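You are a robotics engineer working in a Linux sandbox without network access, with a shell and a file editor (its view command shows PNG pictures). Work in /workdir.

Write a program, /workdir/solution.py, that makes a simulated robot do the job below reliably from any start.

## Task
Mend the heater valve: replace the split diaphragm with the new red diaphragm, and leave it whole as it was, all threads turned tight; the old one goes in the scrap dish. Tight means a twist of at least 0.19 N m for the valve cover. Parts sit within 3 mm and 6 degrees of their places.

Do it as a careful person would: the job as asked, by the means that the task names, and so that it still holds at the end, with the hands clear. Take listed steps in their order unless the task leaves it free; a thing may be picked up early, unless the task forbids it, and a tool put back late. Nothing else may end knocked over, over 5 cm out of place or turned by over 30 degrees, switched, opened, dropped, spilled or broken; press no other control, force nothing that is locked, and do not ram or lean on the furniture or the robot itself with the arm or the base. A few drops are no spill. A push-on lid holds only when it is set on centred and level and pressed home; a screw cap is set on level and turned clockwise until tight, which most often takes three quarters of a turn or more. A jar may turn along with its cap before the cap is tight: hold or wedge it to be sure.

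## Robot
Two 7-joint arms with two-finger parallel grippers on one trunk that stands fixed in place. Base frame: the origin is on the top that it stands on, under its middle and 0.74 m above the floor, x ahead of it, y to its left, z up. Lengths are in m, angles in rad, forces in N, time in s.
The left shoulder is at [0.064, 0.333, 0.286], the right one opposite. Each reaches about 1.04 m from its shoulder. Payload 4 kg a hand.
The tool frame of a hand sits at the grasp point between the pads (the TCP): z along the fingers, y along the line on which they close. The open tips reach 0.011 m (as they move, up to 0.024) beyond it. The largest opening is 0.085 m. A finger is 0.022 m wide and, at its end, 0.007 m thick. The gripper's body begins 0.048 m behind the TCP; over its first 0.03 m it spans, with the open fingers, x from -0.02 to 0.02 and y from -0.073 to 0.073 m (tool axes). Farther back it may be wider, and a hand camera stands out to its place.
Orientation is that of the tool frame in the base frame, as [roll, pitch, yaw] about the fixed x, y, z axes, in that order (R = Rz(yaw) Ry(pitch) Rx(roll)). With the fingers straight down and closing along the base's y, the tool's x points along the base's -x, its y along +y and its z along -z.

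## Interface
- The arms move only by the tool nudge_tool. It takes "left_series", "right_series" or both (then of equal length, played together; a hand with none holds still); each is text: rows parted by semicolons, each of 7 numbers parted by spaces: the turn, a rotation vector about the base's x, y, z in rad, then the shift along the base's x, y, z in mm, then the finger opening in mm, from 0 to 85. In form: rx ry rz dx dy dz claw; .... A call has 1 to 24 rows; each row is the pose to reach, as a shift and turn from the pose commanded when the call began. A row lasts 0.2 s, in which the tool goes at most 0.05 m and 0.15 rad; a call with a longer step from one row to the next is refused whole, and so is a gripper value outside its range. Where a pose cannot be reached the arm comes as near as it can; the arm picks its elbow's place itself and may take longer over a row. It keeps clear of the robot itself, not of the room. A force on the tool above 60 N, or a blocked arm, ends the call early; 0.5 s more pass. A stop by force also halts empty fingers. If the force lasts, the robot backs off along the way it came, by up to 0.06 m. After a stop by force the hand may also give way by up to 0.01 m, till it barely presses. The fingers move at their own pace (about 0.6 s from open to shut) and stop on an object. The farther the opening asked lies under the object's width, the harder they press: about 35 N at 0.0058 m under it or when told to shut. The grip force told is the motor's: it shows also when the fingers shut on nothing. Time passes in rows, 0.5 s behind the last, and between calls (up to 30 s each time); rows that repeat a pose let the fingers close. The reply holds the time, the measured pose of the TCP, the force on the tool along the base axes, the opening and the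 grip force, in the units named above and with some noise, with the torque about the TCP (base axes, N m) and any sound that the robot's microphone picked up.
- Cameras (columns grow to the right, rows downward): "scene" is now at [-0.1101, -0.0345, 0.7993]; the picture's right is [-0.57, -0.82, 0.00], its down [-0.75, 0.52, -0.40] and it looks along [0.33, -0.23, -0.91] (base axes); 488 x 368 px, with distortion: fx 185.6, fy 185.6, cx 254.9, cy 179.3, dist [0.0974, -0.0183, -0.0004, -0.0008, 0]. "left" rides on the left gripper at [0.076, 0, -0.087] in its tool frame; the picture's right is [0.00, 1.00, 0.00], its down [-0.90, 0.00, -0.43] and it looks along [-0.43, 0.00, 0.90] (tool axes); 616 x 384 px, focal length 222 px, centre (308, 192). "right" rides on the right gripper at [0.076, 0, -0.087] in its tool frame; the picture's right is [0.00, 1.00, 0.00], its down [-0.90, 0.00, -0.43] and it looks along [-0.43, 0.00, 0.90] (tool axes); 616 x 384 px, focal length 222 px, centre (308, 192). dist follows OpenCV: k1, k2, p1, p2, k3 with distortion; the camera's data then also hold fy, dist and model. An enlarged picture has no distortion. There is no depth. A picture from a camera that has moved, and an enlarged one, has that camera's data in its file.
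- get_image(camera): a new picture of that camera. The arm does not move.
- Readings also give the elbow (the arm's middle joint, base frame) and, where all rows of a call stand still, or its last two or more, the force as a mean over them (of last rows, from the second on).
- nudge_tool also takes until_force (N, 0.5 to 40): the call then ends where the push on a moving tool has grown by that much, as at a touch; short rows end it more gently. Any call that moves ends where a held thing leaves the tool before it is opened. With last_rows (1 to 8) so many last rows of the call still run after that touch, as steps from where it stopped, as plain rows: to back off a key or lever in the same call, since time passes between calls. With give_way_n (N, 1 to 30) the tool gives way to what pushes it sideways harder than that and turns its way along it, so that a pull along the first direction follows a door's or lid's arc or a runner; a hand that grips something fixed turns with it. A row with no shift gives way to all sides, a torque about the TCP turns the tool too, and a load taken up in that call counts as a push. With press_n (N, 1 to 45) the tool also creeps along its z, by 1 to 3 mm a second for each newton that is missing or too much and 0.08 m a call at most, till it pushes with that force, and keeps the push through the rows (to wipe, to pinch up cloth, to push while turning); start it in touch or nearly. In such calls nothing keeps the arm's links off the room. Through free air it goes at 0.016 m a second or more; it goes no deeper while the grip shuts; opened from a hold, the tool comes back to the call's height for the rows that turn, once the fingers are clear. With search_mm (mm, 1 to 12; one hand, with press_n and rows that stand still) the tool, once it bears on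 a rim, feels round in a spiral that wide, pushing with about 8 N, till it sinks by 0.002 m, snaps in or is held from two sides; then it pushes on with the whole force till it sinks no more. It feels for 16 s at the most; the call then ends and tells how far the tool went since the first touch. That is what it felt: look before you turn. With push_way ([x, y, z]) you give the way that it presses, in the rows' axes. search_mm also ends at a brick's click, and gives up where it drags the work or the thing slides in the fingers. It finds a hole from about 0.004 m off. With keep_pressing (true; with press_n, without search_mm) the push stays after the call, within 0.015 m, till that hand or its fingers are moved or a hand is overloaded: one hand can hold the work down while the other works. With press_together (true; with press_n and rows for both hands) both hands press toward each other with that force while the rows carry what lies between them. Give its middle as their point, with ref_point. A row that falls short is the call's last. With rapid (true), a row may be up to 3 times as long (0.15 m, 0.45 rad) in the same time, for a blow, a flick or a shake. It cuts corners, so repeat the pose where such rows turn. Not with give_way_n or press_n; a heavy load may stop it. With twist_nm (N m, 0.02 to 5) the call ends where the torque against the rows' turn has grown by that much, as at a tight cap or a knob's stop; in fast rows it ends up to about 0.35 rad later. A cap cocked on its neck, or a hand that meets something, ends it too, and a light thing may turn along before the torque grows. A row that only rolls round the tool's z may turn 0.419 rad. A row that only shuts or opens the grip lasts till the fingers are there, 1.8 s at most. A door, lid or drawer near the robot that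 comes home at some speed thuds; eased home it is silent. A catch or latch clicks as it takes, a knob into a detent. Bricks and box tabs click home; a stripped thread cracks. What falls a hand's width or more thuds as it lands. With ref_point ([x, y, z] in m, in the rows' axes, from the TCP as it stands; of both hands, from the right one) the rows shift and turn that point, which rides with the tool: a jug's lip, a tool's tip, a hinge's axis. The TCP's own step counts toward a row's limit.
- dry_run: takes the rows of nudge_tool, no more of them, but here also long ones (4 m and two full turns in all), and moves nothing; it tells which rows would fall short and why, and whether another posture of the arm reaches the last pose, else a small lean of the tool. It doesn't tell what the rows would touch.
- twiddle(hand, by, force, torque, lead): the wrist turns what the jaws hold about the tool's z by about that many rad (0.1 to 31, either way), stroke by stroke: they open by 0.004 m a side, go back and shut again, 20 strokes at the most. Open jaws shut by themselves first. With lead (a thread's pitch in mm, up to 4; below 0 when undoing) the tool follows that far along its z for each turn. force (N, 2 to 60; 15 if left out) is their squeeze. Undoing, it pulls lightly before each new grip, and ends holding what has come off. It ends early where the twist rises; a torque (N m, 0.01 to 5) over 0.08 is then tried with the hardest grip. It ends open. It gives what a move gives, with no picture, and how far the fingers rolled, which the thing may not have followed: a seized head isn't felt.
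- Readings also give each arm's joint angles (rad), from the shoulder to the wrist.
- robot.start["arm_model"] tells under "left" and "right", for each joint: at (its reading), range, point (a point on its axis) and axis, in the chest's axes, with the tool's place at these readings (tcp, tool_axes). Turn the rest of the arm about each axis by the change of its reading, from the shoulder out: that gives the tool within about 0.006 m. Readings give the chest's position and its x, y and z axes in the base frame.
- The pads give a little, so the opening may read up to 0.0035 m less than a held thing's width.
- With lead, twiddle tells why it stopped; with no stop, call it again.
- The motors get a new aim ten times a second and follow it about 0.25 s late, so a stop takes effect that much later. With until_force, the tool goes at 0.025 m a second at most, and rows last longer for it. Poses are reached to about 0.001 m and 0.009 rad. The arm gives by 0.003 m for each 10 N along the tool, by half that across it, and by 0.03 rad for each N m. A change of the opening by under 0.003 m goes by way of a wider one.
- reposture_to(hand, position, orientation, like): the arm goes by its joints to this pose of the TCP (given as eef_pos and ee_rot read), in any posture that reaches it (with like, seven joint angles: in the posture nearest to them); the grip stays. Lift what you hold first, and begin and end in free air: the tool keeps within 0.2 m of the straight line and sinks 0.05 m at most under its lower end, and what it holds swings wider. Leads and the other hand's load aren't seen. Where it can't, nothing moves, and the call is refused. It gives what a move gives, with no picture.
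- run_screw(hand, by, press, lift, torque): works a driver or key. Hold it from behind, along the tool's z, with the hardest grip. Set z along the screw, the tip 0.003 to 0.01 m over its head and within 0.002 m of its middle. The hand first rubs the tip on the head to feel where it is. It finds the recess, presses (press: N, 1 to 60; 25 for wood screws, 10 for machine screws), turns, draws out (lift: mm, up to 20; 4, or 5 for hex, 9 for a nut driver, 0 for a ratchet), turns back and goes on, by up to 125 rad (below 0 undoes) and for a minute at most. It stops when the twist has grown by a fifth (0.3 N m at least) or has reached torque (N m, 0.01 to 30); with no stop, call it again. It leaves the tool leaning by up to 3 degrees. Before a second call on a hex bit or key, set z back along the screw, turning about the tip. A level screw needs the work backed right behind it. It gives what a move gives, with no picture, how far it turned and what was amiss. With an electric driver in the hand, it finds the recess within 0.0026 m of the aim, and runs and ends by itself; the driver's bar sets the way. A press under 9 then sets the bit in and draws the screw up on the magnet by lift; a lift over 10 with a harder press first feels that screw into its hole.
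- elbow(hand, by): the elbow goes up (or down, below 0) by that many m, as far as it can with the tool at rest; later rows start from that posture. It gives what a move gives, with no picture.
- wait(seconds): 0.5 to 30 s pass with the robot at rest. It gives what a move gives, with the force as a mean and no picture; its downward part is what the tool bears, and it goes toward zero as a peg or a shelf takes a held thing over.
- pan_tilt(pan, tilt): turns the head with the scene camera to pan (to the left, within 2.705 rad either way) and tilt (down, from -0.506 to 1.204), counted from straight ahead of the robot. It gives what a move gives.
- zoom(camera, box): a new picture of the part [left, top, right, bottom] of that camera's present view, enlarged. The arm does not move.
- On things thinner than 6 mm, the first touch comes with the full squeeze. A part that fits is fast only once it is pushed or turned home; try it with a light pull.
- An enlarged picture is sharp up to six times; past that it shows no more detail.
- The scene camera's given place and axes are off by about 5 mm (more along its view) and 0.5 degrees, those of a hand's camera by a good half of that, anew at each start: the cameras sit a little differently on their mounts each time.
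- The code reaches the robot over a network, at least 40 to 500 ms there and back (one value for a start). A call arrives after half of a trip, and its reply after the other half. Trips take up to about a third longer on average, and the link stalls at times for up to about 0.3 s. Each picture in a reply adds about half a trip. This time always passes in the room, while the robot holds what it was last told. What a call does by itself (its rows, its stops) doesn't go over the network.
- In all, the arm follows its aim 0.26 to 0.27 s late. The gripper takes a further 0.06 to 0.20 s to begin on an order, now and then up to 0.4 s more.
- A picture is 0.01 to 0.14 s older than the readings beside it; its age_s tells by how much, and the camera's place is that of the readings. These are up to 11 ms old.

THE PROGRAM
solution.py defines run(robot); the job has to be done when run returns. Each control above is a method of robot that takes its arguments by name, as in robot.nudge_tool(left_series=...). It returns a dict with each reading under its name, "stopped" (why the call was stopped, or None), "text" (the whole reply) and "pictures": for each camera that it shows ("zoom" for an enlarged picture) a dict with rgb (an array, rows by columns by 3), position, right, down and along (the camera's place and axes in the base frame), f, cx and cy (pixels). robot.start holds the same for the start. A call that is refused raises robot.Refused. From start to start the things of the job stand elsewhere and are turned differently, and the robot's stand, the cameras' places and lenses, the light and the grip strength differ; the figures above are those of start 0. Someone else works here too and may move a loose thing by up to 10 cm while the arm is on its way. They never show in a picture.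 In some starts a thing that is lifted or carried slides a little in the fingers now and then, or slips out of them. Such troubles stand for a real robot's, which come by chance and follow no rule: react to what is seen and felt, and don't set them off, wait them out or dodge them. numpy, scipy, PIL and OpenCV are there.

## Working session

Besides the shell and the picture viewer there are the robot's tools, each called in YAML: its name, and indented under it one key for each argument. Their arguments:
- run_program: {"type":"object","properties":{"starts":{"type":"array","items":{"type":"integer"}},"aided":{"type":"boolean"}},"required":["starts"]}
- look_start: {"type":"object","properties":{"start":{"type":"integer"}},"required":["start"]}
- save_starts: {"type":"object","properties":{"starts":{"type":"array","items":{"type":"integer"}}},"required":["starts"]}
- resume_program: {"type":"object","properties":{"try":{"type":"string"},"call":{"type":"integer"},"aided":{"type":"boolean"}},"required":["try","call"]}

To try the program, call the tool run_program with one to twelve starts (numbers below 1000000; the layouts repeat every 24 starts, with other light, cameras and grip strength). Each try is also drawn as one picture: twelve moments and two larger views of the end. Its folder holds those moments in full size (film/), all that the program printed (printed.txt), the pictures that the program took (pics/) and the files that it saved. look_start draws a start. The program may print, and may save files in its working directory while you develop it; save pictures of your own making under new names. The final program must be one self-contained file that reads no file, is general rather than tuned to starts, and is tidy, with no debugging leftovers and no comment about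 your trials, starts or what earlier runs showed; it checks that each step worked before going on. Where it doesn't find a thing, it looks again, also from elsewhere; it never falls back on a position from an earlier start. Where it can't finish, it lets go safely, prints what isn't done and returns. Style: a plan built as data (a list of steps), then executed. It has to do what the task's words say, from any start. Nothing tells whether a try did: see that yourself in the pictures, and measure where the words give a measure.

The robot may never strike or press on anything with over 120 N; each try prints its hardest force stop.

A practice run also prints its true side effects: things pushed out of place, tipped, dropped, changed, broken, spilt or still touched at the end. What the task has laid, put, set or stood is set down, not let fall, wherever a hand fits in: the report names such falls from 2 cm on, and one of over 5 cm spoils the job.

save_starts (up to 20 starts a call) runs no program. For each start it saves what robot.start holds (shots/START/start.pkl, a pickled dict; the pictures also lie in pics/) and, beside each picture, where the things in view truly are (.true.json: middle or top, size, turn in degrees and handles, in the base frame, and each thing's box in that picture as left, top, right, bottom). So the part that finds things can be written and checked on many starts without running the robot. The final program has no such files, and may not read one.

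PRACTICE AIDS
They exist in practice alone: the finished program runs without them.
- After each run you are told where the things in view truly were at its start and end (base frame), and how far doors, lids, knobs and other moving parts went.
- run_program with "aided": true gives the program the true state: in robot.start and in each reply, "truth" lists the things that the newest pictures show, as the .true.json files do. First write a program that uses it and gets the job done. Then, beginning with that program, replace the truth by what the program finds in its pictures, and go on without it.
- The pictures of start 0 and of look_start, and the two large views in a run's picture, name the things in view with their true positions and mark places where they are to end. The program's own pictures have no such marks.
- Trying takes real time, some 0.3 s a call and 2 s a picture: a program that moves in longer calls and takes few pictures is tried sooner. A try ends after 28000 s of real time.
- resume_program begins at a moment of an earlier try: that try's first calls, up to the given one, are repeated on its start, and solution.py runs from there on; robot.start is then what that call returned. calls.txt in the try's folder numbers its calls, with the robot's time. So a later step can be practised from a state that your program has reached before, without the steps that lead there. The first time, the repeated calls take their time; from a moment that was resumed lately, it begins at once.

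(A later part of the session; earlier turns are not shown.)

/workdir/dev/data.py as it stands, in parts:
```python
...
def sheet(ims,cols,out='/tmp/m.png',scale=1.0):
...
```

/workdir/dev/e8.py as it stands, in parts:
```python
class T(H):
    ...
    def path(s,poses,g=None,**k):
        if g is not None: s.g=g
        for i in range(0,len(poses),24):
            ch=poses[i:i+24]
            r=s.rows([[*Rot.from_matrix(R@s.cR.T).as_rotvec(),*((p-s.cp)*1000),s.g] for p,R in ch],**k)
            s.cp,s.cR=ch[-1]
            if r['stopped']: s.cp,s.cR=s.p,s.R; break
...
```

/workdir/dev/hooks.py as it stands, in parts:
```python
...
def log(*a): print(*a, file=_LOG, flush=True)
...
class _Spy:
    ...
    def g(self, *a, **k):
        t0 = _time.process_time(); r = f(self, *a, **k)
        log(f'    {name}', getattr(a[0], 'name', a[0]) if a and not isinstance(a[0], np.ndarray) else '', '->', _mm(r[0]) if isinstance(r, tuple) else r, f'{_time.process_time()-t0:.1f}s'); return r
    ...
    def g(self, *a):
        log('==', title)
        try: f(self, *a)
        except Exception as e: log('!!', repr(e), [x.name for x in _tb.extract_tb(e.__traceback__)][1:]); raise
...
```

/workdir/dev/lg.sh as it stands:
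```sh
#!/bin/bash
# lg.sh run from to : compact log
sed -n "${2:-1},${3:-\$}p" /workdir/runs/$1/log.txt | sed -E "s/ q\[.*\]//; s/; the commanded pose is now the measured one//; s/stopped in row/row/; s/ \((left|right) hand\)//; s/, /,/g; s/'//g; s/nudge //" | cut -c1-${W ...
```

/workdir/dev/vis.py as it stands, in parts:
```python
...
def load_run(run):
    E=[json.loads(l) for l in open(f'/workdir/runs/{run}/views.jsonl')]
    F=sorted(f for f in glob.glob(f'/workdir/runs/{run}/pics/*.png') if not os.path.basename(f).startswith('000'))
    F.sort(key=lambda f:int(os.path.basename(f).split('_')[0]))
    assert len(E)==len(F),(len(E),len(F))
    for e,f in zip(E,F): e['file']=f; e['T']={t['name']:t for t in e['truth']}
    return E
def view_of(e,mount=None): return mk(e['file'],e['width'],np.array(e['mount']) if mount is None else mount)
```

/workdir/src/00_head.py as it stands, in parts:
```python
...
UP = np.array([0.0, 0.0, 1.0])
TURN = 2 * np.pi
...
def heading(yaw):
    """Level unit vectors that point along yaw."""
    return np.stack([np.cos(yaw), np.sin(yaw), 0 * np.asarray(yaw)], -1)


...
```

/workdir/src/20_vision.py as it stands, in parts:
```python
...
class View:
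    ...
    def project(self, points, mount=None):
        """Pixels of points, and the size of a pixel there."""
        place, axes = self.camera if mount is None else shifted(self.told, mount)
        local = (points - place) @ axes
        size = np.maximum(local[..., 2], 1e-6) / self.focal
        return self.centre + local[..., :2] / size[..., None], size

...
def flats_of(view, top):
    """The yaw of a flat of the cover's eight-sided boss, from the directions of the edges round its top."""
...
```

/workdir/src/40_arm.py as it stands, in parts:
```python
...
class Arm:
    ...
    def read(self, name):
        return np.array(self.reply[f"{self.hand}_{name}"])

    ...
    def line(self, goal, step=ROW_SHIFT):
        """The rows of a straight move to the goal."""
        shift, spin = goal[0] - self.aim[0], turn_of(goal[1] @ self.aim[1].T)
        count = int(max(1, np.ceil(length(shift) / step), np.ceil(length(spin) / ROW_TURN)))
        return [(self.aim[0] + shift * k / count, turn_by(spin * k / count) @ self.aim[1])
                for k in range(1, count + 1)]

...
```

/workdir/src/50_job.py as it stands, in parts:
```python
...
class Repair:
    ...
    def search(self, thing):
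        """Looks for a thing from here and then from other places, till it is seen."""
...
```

run_program:
  starts: [60,61,62,63,64,65,66,67,68,69,70,71]
  aided: true

```text
start 60: the program ran to its end; ended at 562 s after 268 calls; force stops 0; side effects: none; picture: runs/024_start60/film.png
truly, at the start (base frame, m): heater valve middle [0.326, 0.203, 0.028], turned 151.0 degrees; red diaphragm middle [0.509, 0.202, 0.017], turned 7.0 degrees; push pin middle [0.326, 0.203, 0.081], turned 151.0 degrees; valve cover middle [0.326, 0.203, 0.072], turned 151.0 degrees; scrap top [0.13, 0.176, 0.004], turned -164.0 degrees; heater valve leaflet middle [0.357, -0.107, 0.133], turned -169.0 degrees; repair mat middle [0.54, 0.175, 0.004], turned 180.0 degrees; scrap dish middle [0.13, 0.176, 0.01], turned -164.0 degrees
truly, at the end (base frame, m): heater valve middle [0.326, 0.203, 0.028], turned 151.0 degrees; valve cover middle [0.326, 0.203, 0.072], turned -57.0 degrees; split diaphragm middle [0.13, 0.178, 0.013], turned 54.0 degrees; scrap top [0.13, 0.176, 0.004], turned -164.0 degrees; scrap dish middle [0.13, 0.176, 0.01], turned -164.0 degrees; heater valve leaflet middle [0.357, -0.107, 0.133], turned -169.0 degrees
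screw the cover tight: the cover does not get tight
The valve is mended.

start 61: the program ran to its end; ended at 607 s after 284 calls; force stops 0; side effects: none; picture: runs/024_start61/film.png
truly, at the start (base frame, m): heater valve middle [0.355, 0.179, 0.028], turned 172.0 degrees; red diaphragm middle [0.249, 0.075, 0.009], turned 108.0 degrees; push pin middle [0.355, 0.179, 0.081], turned 172.0 degrees; valve cover middle [0.355, 0.179, 0.072], turned 172.0 degrees; scrap top [0.135, 0.167, 0.004], turned -178.0 degrees; heater valve leaflet middle [0.304, -0.107, 0.133], turned -170.0 degrees; repair mat middle [0.585, 0.137, 0.004], turned -178.0 degrees; scrap dish middle [0.135, 0.167, 0.01], turned -178.0 degrees
truly, at the end (base frame, m): heater valve middle [0.35, 0.18, 0.028], turned 169.0 degrees; valve cover middle [0.35, 0.18, 0.072], turned -31.0 degrees; split diaphragm middle [0.135, 0.157, 0.013], turned 144.0 degrees; scrap top [0.135, 0.168, 0.004], turned -179.0 degrees; scrap dish middle [0.135, 0.168, 0.01], turned -179.0 degrees; heater valve leaflet middle [0.304, -0.107, 0.133], turned -170.0 degrees
lay the split diaphragm in the scrap dish: the split diaphragm slipped out of the fingers
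The valve is mended.

start 62: the program ran to its end; ended at 522 s after 267 calls; force stops 0; side effects: none; picture: runs/024_start62/film.png
truly, at the start (base frame, m): heater valve middle [0.346, -0.283, 0.028], turned -53.0 degrees; red diaphragm middle [0.252, -0.151, 0.015], turned -122.0 degrees; push pin middle [0.346, -0.283, 0.081], turned -53.0 degrees; valve cover middle [0.346, -0.283, 0.072], turned -53.0 degrees; scrap top [0.398, -0.475, 0.004], turned -71.0 degrees; heater valve leaflet middle [0.435, -0.095, 0.133], turned -45.0 degrees; scrap dish middle [0.398, -0.475, 0.01], turned -71.0 degrees
truly, at the end (base frame, m): heater valve middle [0.347, -0.282, 0.028], turned -52.0 degrees; red diaphragm middle [0.346, -0.281, 0.059], turned -161.0 degrees; push pin middle [0.346, -0.281, 0.081], turned -44.0 degrees; valve cover middle [0.347, -0.282, 0.072], turned 107.0 degrees; split diaphragm middle [0.394, -0.475, 0.013], turned -85.0 degrees; scrap top [0.398, -0.475, 0.004], turned -71.0 degrees; scrap dish middle [0.398, -0.475, 0.01], turned -71.0 degrees; heater valve leaflet middle [0.435, -0.095, 0.133], turned -45.0 degrees
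screw the cover tight: the cover does not get tight
The valve is mended.

start 63: the program ran to its end; ended at 716 s after 401 calls; force stops 0; side effects: none; picture: runs/024_start63/film.png
truly, at the start (base frame, m): heater valve middle [0.351, -0.23, 0.028], turned -37.0 degrees; red diaphragm middle [0.152, -0.059, 0.017], turned -37.0 degrees; push pin middle [0.351, -0.23, 0.081], turned -37.0 degrees; valve cover middle [0.351, -0.23, 0.072], turned -37.0 degrees; scrap top [0.402, -0.466, 0.004], turned -23.0 degrees; heater valve leaflet middle [0.487, -0.129, 0.133], turned -46.0 degrees; scrap dish middle [0.402, -0.466, 0.01], turned -23.0 degrees
truly, at the end (base frame, m): heater valve middle [0.351, -0.229, 0.028], turned -37.0 degrees; red diaphragm middle [0.351, -0.229, 0.059], turned -79.0 degrees; push pin middle [0.351, -0.229, 0.081], turned -45.0 degrees; valve cover middle [0.351, -0.229, 0.073], turned 127.0 degrees; split diaphragm middle [0.402, -0.466, 0.013], turned -78.0 degrees; scrap top [0.402, -0.465, 0.004], turned -23.0 degrees; heater valve leaflet middle [0.487, -0.129, 0.133], turned -46.0 degrees; repair mat middle [0.134, -0.133, 0.004], turned -37.0 degrees; scrap dish middle [0.402, -0.465, 0.01], turned -23.0 degrees
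screw the cover tight: the cover does not get tight
screw the cover tight: the cover does not get tight
screw the cover tight: the cover does not get tight
screw the cover tight: the cover does not get tight
screw the cover tight: the cover does not get tight
screw the cover tight: the cover does not get tight
screw the cover tight: the cover does not get tight
screw the cover tight: the cover does not get tight
Not done: screw the cover tight; see that the split diaphragm is still in the dish; take the hand clear

start 64: the program ran to its end; ended at 509 s after 250 calls; force stops 0; side effects: none; picture: runs/024_start64/film.png
truly, at the start (base frame, m): heater valve middle [0.352, -0.248, 0.028], turned -44.0 degrees; red diaphragm middle [0.138, -0.185, 0.017], turned 133.0 degrees; push pin middle [0.352, -0.248, 0.081], turned -44.0 degrees; valve cover middle [0.352, -0.248, 0.072], turned -44.0 degrees; scrap top [0.422, -0.458, 0.004], turned -44.0 degrees; heater valve leaflet middle [0.507, -0.15, 0.133], turned -44.0 degrees; scrap dish middle [0.422, -0.458, 0.01], turned -44.0 degrees
truly, at the end (base frame, m): heater valve middle [0.349, -0.249, 0.028], turned -43.0 degrees; red diaphragm middle [0.348, -0.249, 0.059], turned 94.0 degrees; push pin middle [0.348, -0.249, 0.081], turned -44.0 degrees; valve cover middle [0.349, -0.249, 0.072], turned 113.0 degrees; split diaphragm middle [0.421, -0.461, 0.013], turned -80.0 degrees; scrap top [0.422, -0.458, 0.004], turned -44.0 degrees; scrap dish middle [0.422, -0.458, 0.01], turned -44.0 degrees; heater valve leaflet middle [0.507, -0.15, 0.133], turned -44.0 degrees
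fit the push pin: the push pin does not go in
The valve is mended.

start 65: the program ran to its end; ended at 635 s after 330 calls; force stops 0; side effects: none; picture: runs/024_start65/film.png
truly, at the start (base frame, m): heater valve middle [0.314, 0.179, 0.028], turned 156.0 degrees; red diaphragm middle [0.491, 0.057, 0.014], turned -39.0 degrees; push pin middle [0.314, 0.179, 0.081], turned 156.0 degrees; valve cover middle [0.314, 0.179, 0.072], turned 156.0 degrees; scrap top [0.128, 0.139, 0.004], turned 157.0 degrees; heater valve leaflet middle [0.334, -0.104, 0.133], turned 177.0 degrees; repair mat middle [0.58, 0.139, 0.004], turned 160.0 degrees; scrap dish middle [0.128, 0.139, 0.01], turned 157.0 degrees
truly, at the end (base frame, m): heater valve middle [0.314, 0.179, 0.028], turned 157.0 degrees; red diaphragm middle [0.491, 0.057, 0.014], turned -39.0 degrees; push pin middle [0.532, 0.169, 0.036], turned 165.0 degrees; valve cover middle [0.43, 0.31, 0.027], turned 158.0 degrees; split diaphragm middle [0.314, 0.18, 0.059], turned 155.0 degrees; scrap top [0.128, 0.139, 0.004], turned 157.0 degrees; heater valve leaflet middle [0.334, -0.104, 0.133], turned 177.0 degrees; scrap dish middle [0.128, 0.139, 0.01], turned 157.0 degrees; repair mat middle [0.58, 0.139, 0.004], turned 160.0 degrees
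put the push pin aside: the push pin sat askew in the fingers
put the push pin aside: the push pin could not be measured
put the push pin aside: the push pin is not to be seen
put the push pin aside: the push pin is not to be seen
put the push pin aside: the push pin is not to be seen
put the push pin aside: the push pin is not to be seen
put the push pin aside: the push pin is not to be seen
put the push pin aside: the push pin is not to be seen
Not done: put the push pin aside; lay the split diaphragm in the scrap dish; fit the red diaphragm; fit the push pin; set the cover on; screw the cover tight; see that the split diaphragm is still in the dish; take the hand clear

start 66: the program ran to its end; ended at 489 s after 244 calls; force stops 0; side effects: none; picture: runs/024_start66/film.png
truly, at the start (base frame, m): heater valve middle [0.176, 0.233, 0.028], turned -91.0 degrees; red diaphragm middle [0.286, 0.293, 0.009], turned -8.0 degrees; valve cover middle [0.176, 0.233, 0.072], turned -91.0 degrees; scrap top [0.149, 0.082, 0.004], turned -85.0 degrees; heater valve leaflet middle [0.449, 0.325, 0.133], turned -95.0 degrees; scrap dish middle [0.149, 0.082, 0.01], turned -85.0 degrees; repair mat middle [0.169, 0.535, 0.004], turned -129.0 degrees
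truly, at the end (base frame, m): heater valve middle [0.173, 0.23, 0.028], turned -85.0 degrees; push pin middle [0.173, 0.23, 0.081], turned -107.0 degrees; valve cover middle [0.173, 0.23, 0.072], turned 47.0 degrees; split diaphragm middle [0.15, 0.071, 0.013], turned -122.0 degrees; scrap top [0.149, 0.082, 0.004], turned -85.0 degrees; scrap dish middle [0.149, 0.082, 0.01], turned -85.0 degrees; heater valve leaflet middle [0.449, 0.325, 0.133], turned -95.0 degrees
The valve is mended.

start 67: the program ran to its end; ended at 800 s after 421 calls; force stops 0; side effects: none; picture: runs/024_start67/film.png
truly, at the start (base frame, m): heater valve middle [0.247, -0.363, 0.028], turned -105.0 degrees; red diaphragm middle [0.401, -0.276, 0.009], turned 150.0 degrees; valve cover middle [0.247, -0.363, 0.072], turned -105.0 degrees; scrap top [0.384, -0.491, 0.004], turned -68.0 degrees; scrap dish middle [0.384, -0.491, 0.01], turned -68.0 degrees; heater valve leaflet middle [0.452, -0.087, 0.133], turned -47.0 degrees
truly, at the end (base frame, m): heater valve middle [0.245, -0.362, 0.028], turned -41.0 degrees; push pin middle [0.245, -0.362, 0.081], turned -15.0 degrees; valve cover middle [0.245, -0.362, 0.072], turned -19.0 degrees; split diaphragm middle [0.379, -0.49, 0.013], turned -65.0 degrees; scrap top [0.384, -0.491, 0.004], turned -68.0 degrees; scrap dish middle [0.384, -0.491, 0.01], turned -68.0 degrees; repair mat middle [0.132, -0.138, 0.004], turned -25.0 degrees; heater valve leaflet middle [0.452, -0.087, 0.133], turned -47.0 degrees
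fit the red diaphragm: the red diaphragm is not between the fingers
screw the cover tight: the cover does not get tight
screw the cover tight: the cover does not get tight
screw the cover tight: the cover does not get tight
screw the cover tight: the cover does not get tight
screw the cover tight: the cover does not get tight
screw the cover tight: the cover does not get tight
screw the cover tight: the cover does not get tight
screw the cover tight: the cover does not get tight
Not done: screw the cover tight; see that the split diaphragm is still in the dish; take the hand clear

start 68: the program ran to its end; ended at 486 s after 241 calls; force stops 0; side effects: none; picture: runs/024_start68/film.png
truly, at the start (base frame, m): heater valve middle [0.315, 0.245, 0.028], turned 137.0 degrees; red diaphragm middle [0.267, 0.119, 0.009], turned 108.0 degrees; push pin middle [0.315, 0.245, 0.081], turned 137.0 degrees; valve cover middle [0.315, 0.245, 0.072], turned 137.0 degrees; scrap top [0.134, 0.156, 0.004], turned -178.0 degrees; heater valve leaflet middle [0.366, -0.109, 0.133], turned 178.0 degrees; repair mat middle [0.558, 0.254, 0.004], turned 178.0 degrees; scrap dish middle [0.134, 0.156, 0.01], turned -178.0 degrees
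truly, at the end (base frame, m): heater valve middle [0.314, 0.244, 0.028], turned 137.0 degrees; valve cover middle [0.314, 0.244, 0.072], turned -47.0 degrees; split diaphragm middle [0.131, 0.159, 0.013], turned 69.0 degrees; scrap top [0.134, 0.156, 0.004], turned -178.0 degrees; scrap dish middle [0.134, 0.156, 0.01], turned -178.0 degrees; heater valve leaflet middle [0.366, -0.109, 0.133], turned 178.0 degrees
The valve is mended.

start 69: the program ran to its end; ended at 505 s after 255 calls; force stops 0; side effects: none; picture: runs/024_start69/film.png
truly, at the start (base frame, m): heater valve middle [0.281, -0.367, 0.028], turned -62.0 degrees; red diaphragm middle [0.161, -0.16, 0.017], turned 56.0 degrees; valve cover middle [0.281, -0.367, 0.072], turned -62.0 degrees; scrap top [0.411, -0.456, 0.004], turned -52.0 degrees; scrap dish middle [0.411, -0.456, 0.01], turned -52.0 degrees; heater valve leaflet middle [0.478, -0.12, 0.133], turned -34.0 degrees
truly, at the end (base frame, m): heater valve middle [0.281, -0.367, 0.028], turned -62.0 degrees; red diaphragm middle [0.281, -0.367, 0.059], turned -28.0 degrees; push pin middle [0.281, -0.367, 0.081], turned -60.0 degrees; valve cover middle [0.281, -0.367, 0.072], turned -45.0 degrees; split diaphragm middle [0.409, -0.458, 0.013], turned -77.0 degrees; scrap top [0.41, -0.456, 0.004], turned -52.0 degrees; scrap dish middle [0.41, -0.456, 0.01], turned -52.0 degrees; heater valve leaflet middle [0.478, -0.12, 0.133], turned -34.0 degrees
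The valve is mended.

start 70: the program ran to its end; ended at 860 s after 396 calls; force stops 0; side effects: none; picture: runs/024_start70/film.png
truly, at the start (base frame, m): heater valve middle [0.231, 0.26, 0.028], turned -105.0 degrees; red diaphragm middle [0.279, 0.431, 0.014], turned -82.0 degrees; push pin middle [0.231, 0.26, 0.081], turned -105.0 degrees; valve cover middle [0.231, 0.26, 0.072], turned -105.0 degrees; scrap top [0.149, 0.077, 0.004], turned -87.0 degrees; heater valve leaflet middle [0.452, 0.23, 0.133], turned -93.0 degrees; scrap dish middle [0.149, 0.077, 0.01], turned -87.0 degrees; repair mat middle [0.175, 0.49, 0.004], turned -90.0 degrees
truly, at the end (base frame, m): heater valve middle [0.233, 0.261, 0.028], turned -100.0 degrees; valve cover middle [0.233, 0.261, 0.072], turned 89.0 degrees; split diaphragm middle [0.151, 0.077, 0.013], turned -151.0 degrees; scrap top [0.149, 0.077, 0.004], turned -87.0 degrees; scrap dish middle [0.149, 0.077, 0.01], turned -87.0 degrees; heater valve leaflet middle [0.452, 0.23, 0.133], turned -93.0 degrees
unscrew the cover: the valve cover slipped out of the fingers
unscrew the cover: the valve cover does not come away
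screw the cover tight: the cover does not get tight
screw the cover tight: the cover does not get tight
screw the cover tight: the cover does not get tight
screw the cover tight: the cover does not get tight
screw the cover tight: the cover does not get tight
The valve is mended.

start 71: the program ran to its end; ended at 543 s after 247 calls; force stops 0; side effects: none; picture: runs/024_start71/film.png
truly, at the start (base frame, m): heater valve middle [0.319, 0.227, 0.028], turned -169.0 degrees; red diaphragm middle [0.413, 0.109, 0.009], turned 146.0 degrees; push pin middle [0.319, 0.227, 0.081], turned -169.0 degrees; valve cover middle [0.319, 0.227, 0.072], turned -169.0 degrees; scrap top [0.138, 0.199, 0.004], turned 173.0 degrees; heater valve leaflet middle [0.346, -0.095, 0.133], turned 176.0 degrees; repair mat middle [0.556, 0.212, 0.004], turned -161.0 degrees; scrap dish middle [0.138, 0.199, 0.01], turned 173.0 degrees
truly, at the end (base frame, m): heater valve middle [0.318, 0.227, 0.028], turned -169.0 degrees; valve cover middle [0.318, 0.227, 0.072], turned -14.0 degrees; split diaphragm middle [0.136, 0.202, 0.013], turned 67.0 degrees; scrap top [0.138, 0.2, 0.004], turned 173.0 degrees; scrap dish middle [0.138, 0.2, 0.01], turned 173.0 degrees; heater valve leaflet middle [0.346, -0.095, 0.133], turned 176.0 degrees
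The valve is mended.
```

```bash
cd /workdir; for s in 60 62 63 67 70 66 68; do echo "--- $s"; sed -n '/== screw the cover tight/,$p' runs/024_start$s/log.txt | grep -E 'twist|^!!' | sed -E "s/.*twist_nm.*M(\[[^]]*\]).*w0\.0([0-9]+) g([0-9.]+).*(STOP stopped in row [0-9]+).*/\n<\4 w\2 g\3>/; s/.*twist_nm.*/|/; s/ +twist //; s/^!!.*/!!/" | tr '\n' ' ' | cut -c1-700; echo; done
```

```text
--- 60
| | | | | | | | | | | | |  <STOP stopped in row 24 w329 g35.3> 0.17 0.209 0.219 0.24 0.149 0.239 0.3 0.24 0.24 0.2 0.14 0.13 0.069 -0.01 !!  <STOP stopped in row 3 w328 g35.3> 0.3 0.32 

--- 62
| | | | | | | | | | | | |  <STOP stopped in row 24 w329 g31.1> 0.156 0.176 0.255 0.229 0.199 0.188 0.168 0.2 0.105 0.112 0.071 0.008 0.016 -0.045 !!  <STOP stopped in row 3 w328 g31.0> 0.26 0.32 

--- 63
| | | | | | | | | | | | |  <STOP stopped in row 24 w328 g27.1> 0.19 0.149 0.119 0.059 0.09 0.049 0.019 0.02 -0.031 -0.059 -0.011 -0.06 -0.061 -0.141 !!  <STOP stopped in row 3 w329 g26.6> 0.16 0.169 0.13 0.138 0.109 0.079 0.1 0.039 0.03 -0.011 -0.02 -0.04 -0.101 -0.111 !!  <STOP stopped in row 3 w328 g26.9> 0.169 0.151 0.142 0.121 0.05 0.061 0.05 -0.02 0.01 -0.02 -0.009 -0.05 -0.08 -0.11 !!  <STOP stopped in row 3 w328 g27.2> 0.139 0.101 0.09 0.04 0.06 0.06 0.04 -0.01 -0.019 -0.071 -0.021 -0.101 -0.11 -0.13 !!  <STOP stopped in row 3 w326 g26.7> 0.14 0.159 0.169 0.102 0.14 0.14 0.061 0.101 0.081 0.012 0.0 -0.06 -0.04 -0.04 !!  <STOP stopped in row 3 w327 g26.6> 0.15 0.11 0.13 0.078 0.06 0.02

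--- 67
| | | | | | | | | | | |  <STOP stopped in row 23 w326 g25.2> 0.198 0.203 0.202 0.23 0.238 0.192 0.241 0.205 0.211 0.179 0.159 0.099 0.031 0.011 !!  <STOP stopped in row 3 w327 g24.8> 0.221 0.191 0.18 0.168 0.129 0.141 0.094 0.091 0.052 0.07 0.06 -0.04 -0.047 -0.002 !!  <STOP stopped in row 3 w331 g24.8> 0.22 0.177 0.18 0.172 0.149 0.122 0.045 0.085 0.081 0.021 0.033 0.022 0.001 -0.07 !!  <STOP stopped in row 3 w327 g25.2> 0.24 0.208 0.232 0.185 0.163 0.12 0.126 0.104 0.099 0.068 0.035 -0.116 -0.003 0.035 !!  <STOP stopped in row 3 w327 g25.0> 0.178 0.21 0.017 0.157 0.087 0.102 0.104 0.079 0.016 0.028 -0.032 0.051 -0.008 -0.008 !!  <STOP stopped in row 3 w329 g24.7> 0.204 0.229 0.173 0.18 0.1

--- 70
| | | | | | | | | | | |  <STOP stopped in row 24 w329 g32.9> 0.205 0.215 0.22 0.159 0.141 0.102 0.034 0.03 -0.108 -0.019 -0.031 -0.05 -0.089 -0.071 !!  <STOP stopped in row 3 w329 g33.0> 0.228 0.239 0.25 0.273 0.254 0.191 0.252 0.179 0.165 0.158 0.102 0.065 0.052 -0.015 !!  <STOP stopped in row 3 w329 g33.3> 0.279 0.276 0.251 0.168 0.133 0.218 0.139 0.138 0.082 0.126 0.072 0.07 0.012 -0.034 !!  <STOP stopped in row 3 w326 g33.0> 0.202 0.21 0.216 0.171 0.106 0.071 -0.049 -0.028 0.044 -0.05 -0.07 -0.061 -0.002 -0.096 !!  <STOP stopped in row 3 w328 g32.6> 0.251 0.21 0.211 0.222 0.134 0.123 0.101 0.049 0.031 0.034 0.005 -0.05 -0.041 -0.079 !!  <STOP stopped in row 3 w331 g32.5> 0.285 0.312 

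--- 66
| | | | | | | | | | | | | | | | | | | |  <STOP stopped in row 4 w303 g21.8> 0.222 0.248 0.262 0.251 0.311 

--- 68
| | | | | | | | | | | | |  <STOP stopped in row 24 w331 g42.1> 0.151 0.211 0.221 0.222 0.271 0.261 0.27 0.291 
```

```bash
cd /workdir; n=$(grep -n '== screw the cover tight' runs/024_start63/log.txt | head -1 | cut -d: -f1); W=150 dev/lg.sh 024_start63 $n $((n+62)) | grep -v '^    twist'
```

```text
== screw the cover tight
  177 r x7  t348.3 p[351.3,-229.0,156.1] y90 l0.0 F[0.4,0.0,-0.3] M[-0.01,0.0,0.0]  w0.0555 g0.0 
  178 zoom right
    fit valve  q0.96 at[352.3,-228.3,5.1] tilt0.0 err[1.3,0.7,5.1] T0 
  179 r x1  t350.1 p[351.8,-229.0,156.6] y90 l-0.0 F[0.5,-0.8,0.0] M[0.01,-0.02,0.02]  w0.0536 g0.1 
  180 r x10 {until_force: 8} t353.0 p[350.7,-229.2,108.5] y90 l0.0 F[1.1,-0.2,-1.0] M[-0.01,0.01,-0.01]  w0.0536 g0.0 
  181 zoom right
    fit valve  q0.97 at[352.0,-228.2,5.1] tilt0.0 err[1.0,0.8,5.1] T0 
  182 r x1  t354.1 p[350.8,-229.2,108.9] y90 l-0.0 F[-0.5,-0.3,-0.2] M[0.0,0.03,0.0]  w0.0536 g0.0 
  183 r x2  t355.5 p[351.4,-229.1,108.9] y90 l0.0 F[3.3,0.1,-0.6] M[0.02,0.04,0.03]  w0.0328 g27.0 
  184 r x24 {twist_nm: 0.12} t361.0 p[351.5,-229.2,108.4] y9 l-0.4 F[-0.1,-2.9,6.1] M[0.0,0.02,-0.01]  w0.0328 g26.8 
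  185 r x24 {twist_nm: 0.12} t366.4 p[351.4,-229.1,108.1] y-76 l-0.3 F[-0.5,-0.6,5.5] M[-0.05,0.03,0.06]  w0.0328 g26.8 
  186 r x4 {twist_nm: 0.12} t367.9 p[351.4,-229.0,108.0] y-91 l-0.3 F[-0.8,-3.9,5.1] M[-0.09,0.02,-0.01]  w0.0328 g26.7 
  187 r x2  t369.6 p[351.4,-229.1,107.9] y-91 l-0.3 F[0.0,-0.7,-0.7] M[0.01,0.01,0.06]  w0.0537 g0.0 
  188 r x24  t375.0 p[351.2,-228.5,107.7] y69 l-0.1 F[0.5,0.5,0.4] M[0.0,0.01,-0.02]  w0.0537 g0.1 
  189 r x3  t376.2 p[351.0,-228.5,108.1] y90 l-0.1 F[0.3,-0.4,0.2] M[-0.03,-0.01,0.02]  w0.0537 g0.1 
  190 r x2  t377.7 p[351.4,-228.4,108.1] y90 l-0.1 F[1.7,0.1,-0.1] M[-0.01,-0.03,-0.03]  w0.0327 g27.0 
  191 r x24 {twist_nm: 0.12} t383.1 p[352.1,-229.2,107.3] y8 l-0.4 F[2.3,-1.3,3.2] M[0.04,-0.07,0.03]  w0.0327 g26.9 
  192 r x24 {twist_nm: 0.12} t388.6 p[351.6,-229.7,106.7] y-76 l-0.5 F[0.9,-3.2,6.8] M[0.01,-0.03,0.01]  w0.0327 g26.9 
  193 r x4 {twist_nm: 0.12} t390.0 p[351.5,-229.7,106.6] y-91 l-0.4 F[0.0,-3.0,6.8] M[-0.05,0.0,0.02]  w0.0327 g26.7 
  194 r x2  t391.8 p[351.5,-229.8,106.5] y-91 l-0.3 F[0.8,-0.3,-0.3] M[0.02,0.03,-0.01]  w0.0537 g0.0 
  195 r x24  t397.3 p[351.7,-228.8,106.4] y69 l-0.2 F[-0.1,-0.8,-0.6] M[0.03,0.01,-0.02]  w0.0537 g0.1 
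  196 r x3  t398.5 p[351.6,-228.4,106.6] y90 l-0.1 F[-0.6,0.7,-0.2] M[0.0,0.01,0.0]  w0.0537 g0.1 
  197 r x2  t399.9 p[351.7,-228.6,106.6] y90 l-0.1 F[2.5,-0.2,0.0] M[0.02,0.0,-0.05]  w0.0332 g26.4 
  198 r x24 {twist_nm: 0.12} t405.4 p[352.2,-229.2,106.1] y8 l-0.5 F[2.3,-1.3,1.2] M[-0.02,-0.01,0.03]  w0.0332 g27.0 
  199 r x24 {twist_nm: 0.12} t410.8 p[351.4,-229.4,105.4] y-76 l-0.5 F[1.1,-1.8,4.0] M[0.01,-0.01,0.05]  w0.0332 g26.4 
  200 r x4 {twist_nm: 0.12} t412.2 p[351.3,-229.4,105.3] y-90 l-0.5 F[1.5,-3.5,4.5] M[-0.03,-0.04,0.06]  w0.0332 g27.2 
  201 r x2  t414.1 p[351.3,-229.4,105.2] y-90 l-0.5 F[0.3,-0.6,0.0] M[0.01,0.03,-0.03]  w0.0534 g0.1 
  202 r x24  t419.6 p[350.9,-229.4,105.4] y69 l-0.1 F[0.1,-0.2,0.5] M[0.01,0.01,-0.01]  w0.0534 g0.0 
  203 r x3  t420.8 p[351.0,-229.4,105.6] y90 l-0.1 F[-0.3,0.0,-0.2] M[0.0,0.01,0.01]  w0.0534 g0.0 
  204 r x2  t422.3 p[351.6,-229.2,105.4] y90 l-0.1 F[1.9,0.3,-0.2] M[0.0,-0.08,0.01]  w0.0329 g26.8 
  205 r x24 {twist_nm: 0.12} t427.7 p[351.5,-229.1,104.9] y8 l-0.3 F[0.2,-1.0,4.1] M[0.02,0.02,0.05]  w0.0329 g26.5 
  206 r x24 {twist_nm: 0.12} t433.1 p[351.5,-229.1,104.5] y-76 l-0.4 F[2.4,-0.7,2.5] M[-0.05,0.05,0.04]  w0.0329 g26.6 
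  207 r x4 {twist_nm: 0.12} t434.6 p[351.6,-229.1,104.4] y-90 l-0.4 F[0.8,-1.1,3.0] M[-0.02,0.0,0.03]  w0.0329 g26.9 
  208 r x2  t435.8 p[350.8,-228.9,103.1] y-90 l-0.4 F[-0.2,0.9,0.4] M[0.01,-0.01,0.0]  w0.054 g0.0 
  209 r x24  t441.2 p[351.4,-228.7,104.2] y69 l-0.1 F[0.5,0.6,-0.5] M[0.0,0.0,0.02]  w0.054 g0.1 
  210 r x3  t442.4 p[351.3,-228.8,104.5] y90 l-0.0 F[-0.3,-0.2,-0.4] M[0.02,-0.01,0.0]  w0.054 g0.0 
  211 r x2  t444.6 p[351.6,-228.7,104.5] y90 l-0.0 F[0.0,-1.0,0.2] M[0.0,-0.01,-0.02]  w0.0328 g27.3 
  212 r x24 {twist_nm: 0.12} t450.0 p[351.8,-229.1,104.0] y9 l-0.5 F[1.0,-0.8,4.8] M[-0.03,0.01,0.04]  w0.0328 g27.1 
  213 r x24 {twist_nm: 0.12} t455.6 p[351.4,-229.4,103.5] y-73 l-0.4 F[0.0,0.5,0.4] M[-0.03,0.02,-0.16]  w0.0328 g27.1 STOP row 24: the torque grew by
  214 r x4  t457.0 p[351.4,-229.4,103.4] y-74 l-0.4 F[-0.5,-0.7,4.5] M[0.01,0.04,0.19]  w0.0328 g27.4 
  215 r x4  t458.4 p[351.5,-229.5,103.2] y-75 l-0.5 F[-0.8,-0.1,5.9] M[-0.01,0.01,0.15]  w0.0328 g26.6 
  216 r x4  t459.9 p[351.5,-229.6,103.1] y-77 l-0.5 F[-0.7,-0.3,5.7] M[0.0,0.08,0.12]  w0.0328 g25.6 
  217 r x4  t461.3 p[351.6,-229.6,103.0] y-78 l-0.5 F[-0.8,0.0,5.1] M[0.01,0.05,0.06]  w0.0328 g25.7 
  218 r x4  t462.7 p[351.6,-229.7,102.9] y-80 l-0.5 F[0.1,0.4,4.6] M[0.02,0.04,0.09]  w0.0323 g25.5 
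  219 r x4  t464.2 p[351.6,-229.7,102.7] y-81 l-0.5 F[-0.8,-1.0,5.6] M[0.01,0.01,0.05]  w0.0323 g25.7 
  220 r x4  t465.6 p[351.6,-229.8,102.5] y-83 l-0.5 F[-0.6,-0.2,5.7] M[-0.01,0.07,0.02]  w0.0323 g25.2 
  221 r x4  t467.0 p[351.6,-229.9,102.5] y-84 l-0.5 F[0.2,0.1,2.5] M[0.03,0.05,0.02]  w0.032 g24.2 
  222 r x4  t468.5 p[351.6,-229.9,102.2] y-86 l-0.5 F[-0.7,-0.7,2.9] M[0.0,0.06,-0.03]  w0.032 g23.9 
  223 r x4  t469.9 p[351.5,-229.6,102.2] y-87 l-0.6 F[-0.1,-1.8,2.4] M[-0.01,-0.01,-0.06]  w0.0315 g23.7 
  224 r x4  t471.3 p[351.5,-229.6,102.2] y-89 l-0.1 F[-0.6,-0.6,3.6] M[-0.02,0.02,-0.01]  w0.0315 g23.4 
  225 r x4  t472.8 p[351.5,-229.8,102.1] y-90 l-0.4 F[0.1,-0.4,3.3] M[0.0,0.04,-0.06]  w0.0312 g23.0 
```

```bash
cd /workdir; for d in runs/024_* runs/023_*; do echo -n "$(basename $d) "; for k in 'unscrew the cover' 'screw the cover tight'; do sed -n "/^== $k/,\$p" $d/log.txt | grep -m1 -E ' w0.03[0-9]* g[1-9][0-9]' | sed -E 's/.* (y-?[0-9]+) (l[-0-9.]+).*(w0[.0-9]+) (g[0-9.]+).*/\1 \2 \3 \4 | /' | tr -d '\n'; done; echo; done; cat dev/t_fl.py
```

```text
024_start60 y-96 l-0.1 w0.0327 g34.8 | y49 l0.2 w0.033 g34.4 | 
024_start61 y-120 l0.0 w0.033 g33.7 | y75 l-0.2 w0.0329 g33.7 | 
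024_start62 y-76 l-0.2 w0.0324 g31.0 | y120 l-0.0 w0.0329 g30.9 | 
024_start63 y-59 l-0.1 w0.0328 g26.5 | y90 l0.0 w0.0328 g27.0 | 
024_start64 y-67 l-0.0 w0.0329 g35.2 | y84 l-0.1 w0.0329 g34.8 | 
024_start65 y-136 l-0.0 w0.0327 g33.9 | 
024_start66 y-114 l30.0 w0.0328 g21.8 | y15 l29.9 w0.0327 g22.0 | 
024_start67 y-82 l19.9 w0.0329 g24.5 | y41 l29.8 w0.0326 g25.2 | 
024_start68 y-110 l-0.2 w0.0327 g42.8 | y58 l-0.0 w0.0326 g42.8 | 
024_start69 y-85 l9.7 w0.0325 g19.8 | y60 l-0.0 w0.0328 g19.4 | 
024_start70 y-82 l20.2 w0.033 g32.5 | y61 l29.7 w0.033 g32.7 | 
024_start71 y-102 l-0.1 w0.0327 g19.3 | y90 l0.0 w0.0329 g19.7 | 
023_start49 y-65 l0.0 w0.0325 g31.6 | 
023_start52 y-59 l29.8 w0.0329 g36.0 | 
023_start53 y-138 l-0.0 w0.0329 g39.0 | 
023_start55 y-98 l-0.1 w0.033 g22.1 | 
from vis import *
FAR=SHUT._replace(edges=(("yellow",0.0378,UNSEEN,0.0594,1),))
R={0:[],1:[]}
for s in range(48,60):
    E=load_run(f'018_start{s}'); out=[]
    for e in E:
        T=e['T'].get('valve cover')
        if 'zoom' not in e['file'] or not T or 'valve cover' not in e['fitted'] or not np.any(e['mount']): continue
        v=view_of(e); c=np.array(T['centre'])-0.072*UP
        for k,P in enumerate((SHUT,FAR)):
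            p,q=fit(P,[v],(c*[1,1,0]+[0.003,-0.002,0.002],I3),FREE); R[k].append([*((p[0]-c)*1e3),q])
for k in R:
    a=np.array(R[k]); print(len(a),a.mean(0),a.std(0),a.min(0),a.max(0))
```

```bash
cd /workdir/dev; python - <<'E'
from t_s import *
import re
out=[]
for run in sorted(os.path.basename(d) for d in glob.glob('/workdir/runs/018_*')+glob.glob('/workdir/runs/024_start6[01]')):
    E=load_run(run); L=open(f'/workdir/runs/{run}/log.txt').read().split('\n')
    for e in E:
        T=e['T'].get('valve cover')
        if not T or 'zoom' not in e['file']: continue
        nx=[l for l in L if re.match(rf'  ({e["n"]+2}) nudge',l)]
        if nx and (m:=re.search(r' y(-?\d+) .* w(0.03\d*) g([1-9]\d)',nx[0])):
            out.append((round((float(m[1])-T['turn'] if 'turn' in T else float(m[1])-T['yaw'])%45),float(m[2])*1e3,int(m[3])))
print(T); print(' '.join(f'{a}:{b:.1f}' for a,b,c in sorted(out)))
ims=[]
E=load_run('024_start60')
for e in [e for e in E if 'zoom' in e['file']][2:8]:
    v=view_of(e); T=e['T']['valve cover']; top=np.array(T['centre'])+0.027*UP; y=flats_of(v,top); im=v.rgb.astype(np.uint8).copy()
    for k in range(8):
        a,b=v.project(top+np.outer([0.01,0.0155],heading(y+k*TURN/8)))[0].astype(int); cv2.line(im,tuple(a),tuple(b),(0,255,255),1)
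    ims.append(im)
sheet(ims,3,scale=0.75)
E
```

```text
{'name': 'valve cover', 'centre': [0.35, 0.18, 0.072], 'size': [0.075, 0.075, 0.054], 'yaw': -31.0, 'tilt': 0, 'foot_top_z': [0.045, 0.099]}
0:30.1 0:30.2 0:30.2 0:30.3 0:30.3 0:30.3 0:30.4 0:30.4 0:30.4 0:30.4 0:30.4 0:30.4 0:30.4 0:30.4 0:30.4 0:30.4 0:30.4 0:30.5 0:30.5 0:30.5 0:30.5 0:30.5 0:30.5 0:30.5 0:30.5 0:30.6 0:30.6 0:30.7 1:30.1 1:30.3 1:30.4 1:30.5 1:30.6 1:30.7 5:31.7 6:31.6 6:31.7 7:31.6 8:31.4 8:31.4 8:32.1 9:31.7 9:31.8 9:31.8 9:31.9 10:31.9 10:32.0 13:32.2 15:32.6 15:32.8 16:32.8 18:33.0 22:32.8 22:32.9 22:33.0 23:32.6 23:32.6 23:32.6 23:32.7 23:32.7 23:32.8 23:32.8 23:32.8 23:32.8 23:33.0 24:33.0 29:33.0 30:33.0 31:32.8 34:32.0 37:30.4 39:30.5 39:30.5 39:31.2 39:31.4 43:30.4 44:30.4 44:30.5 44:30.5 44:30.5 44:30.6
```

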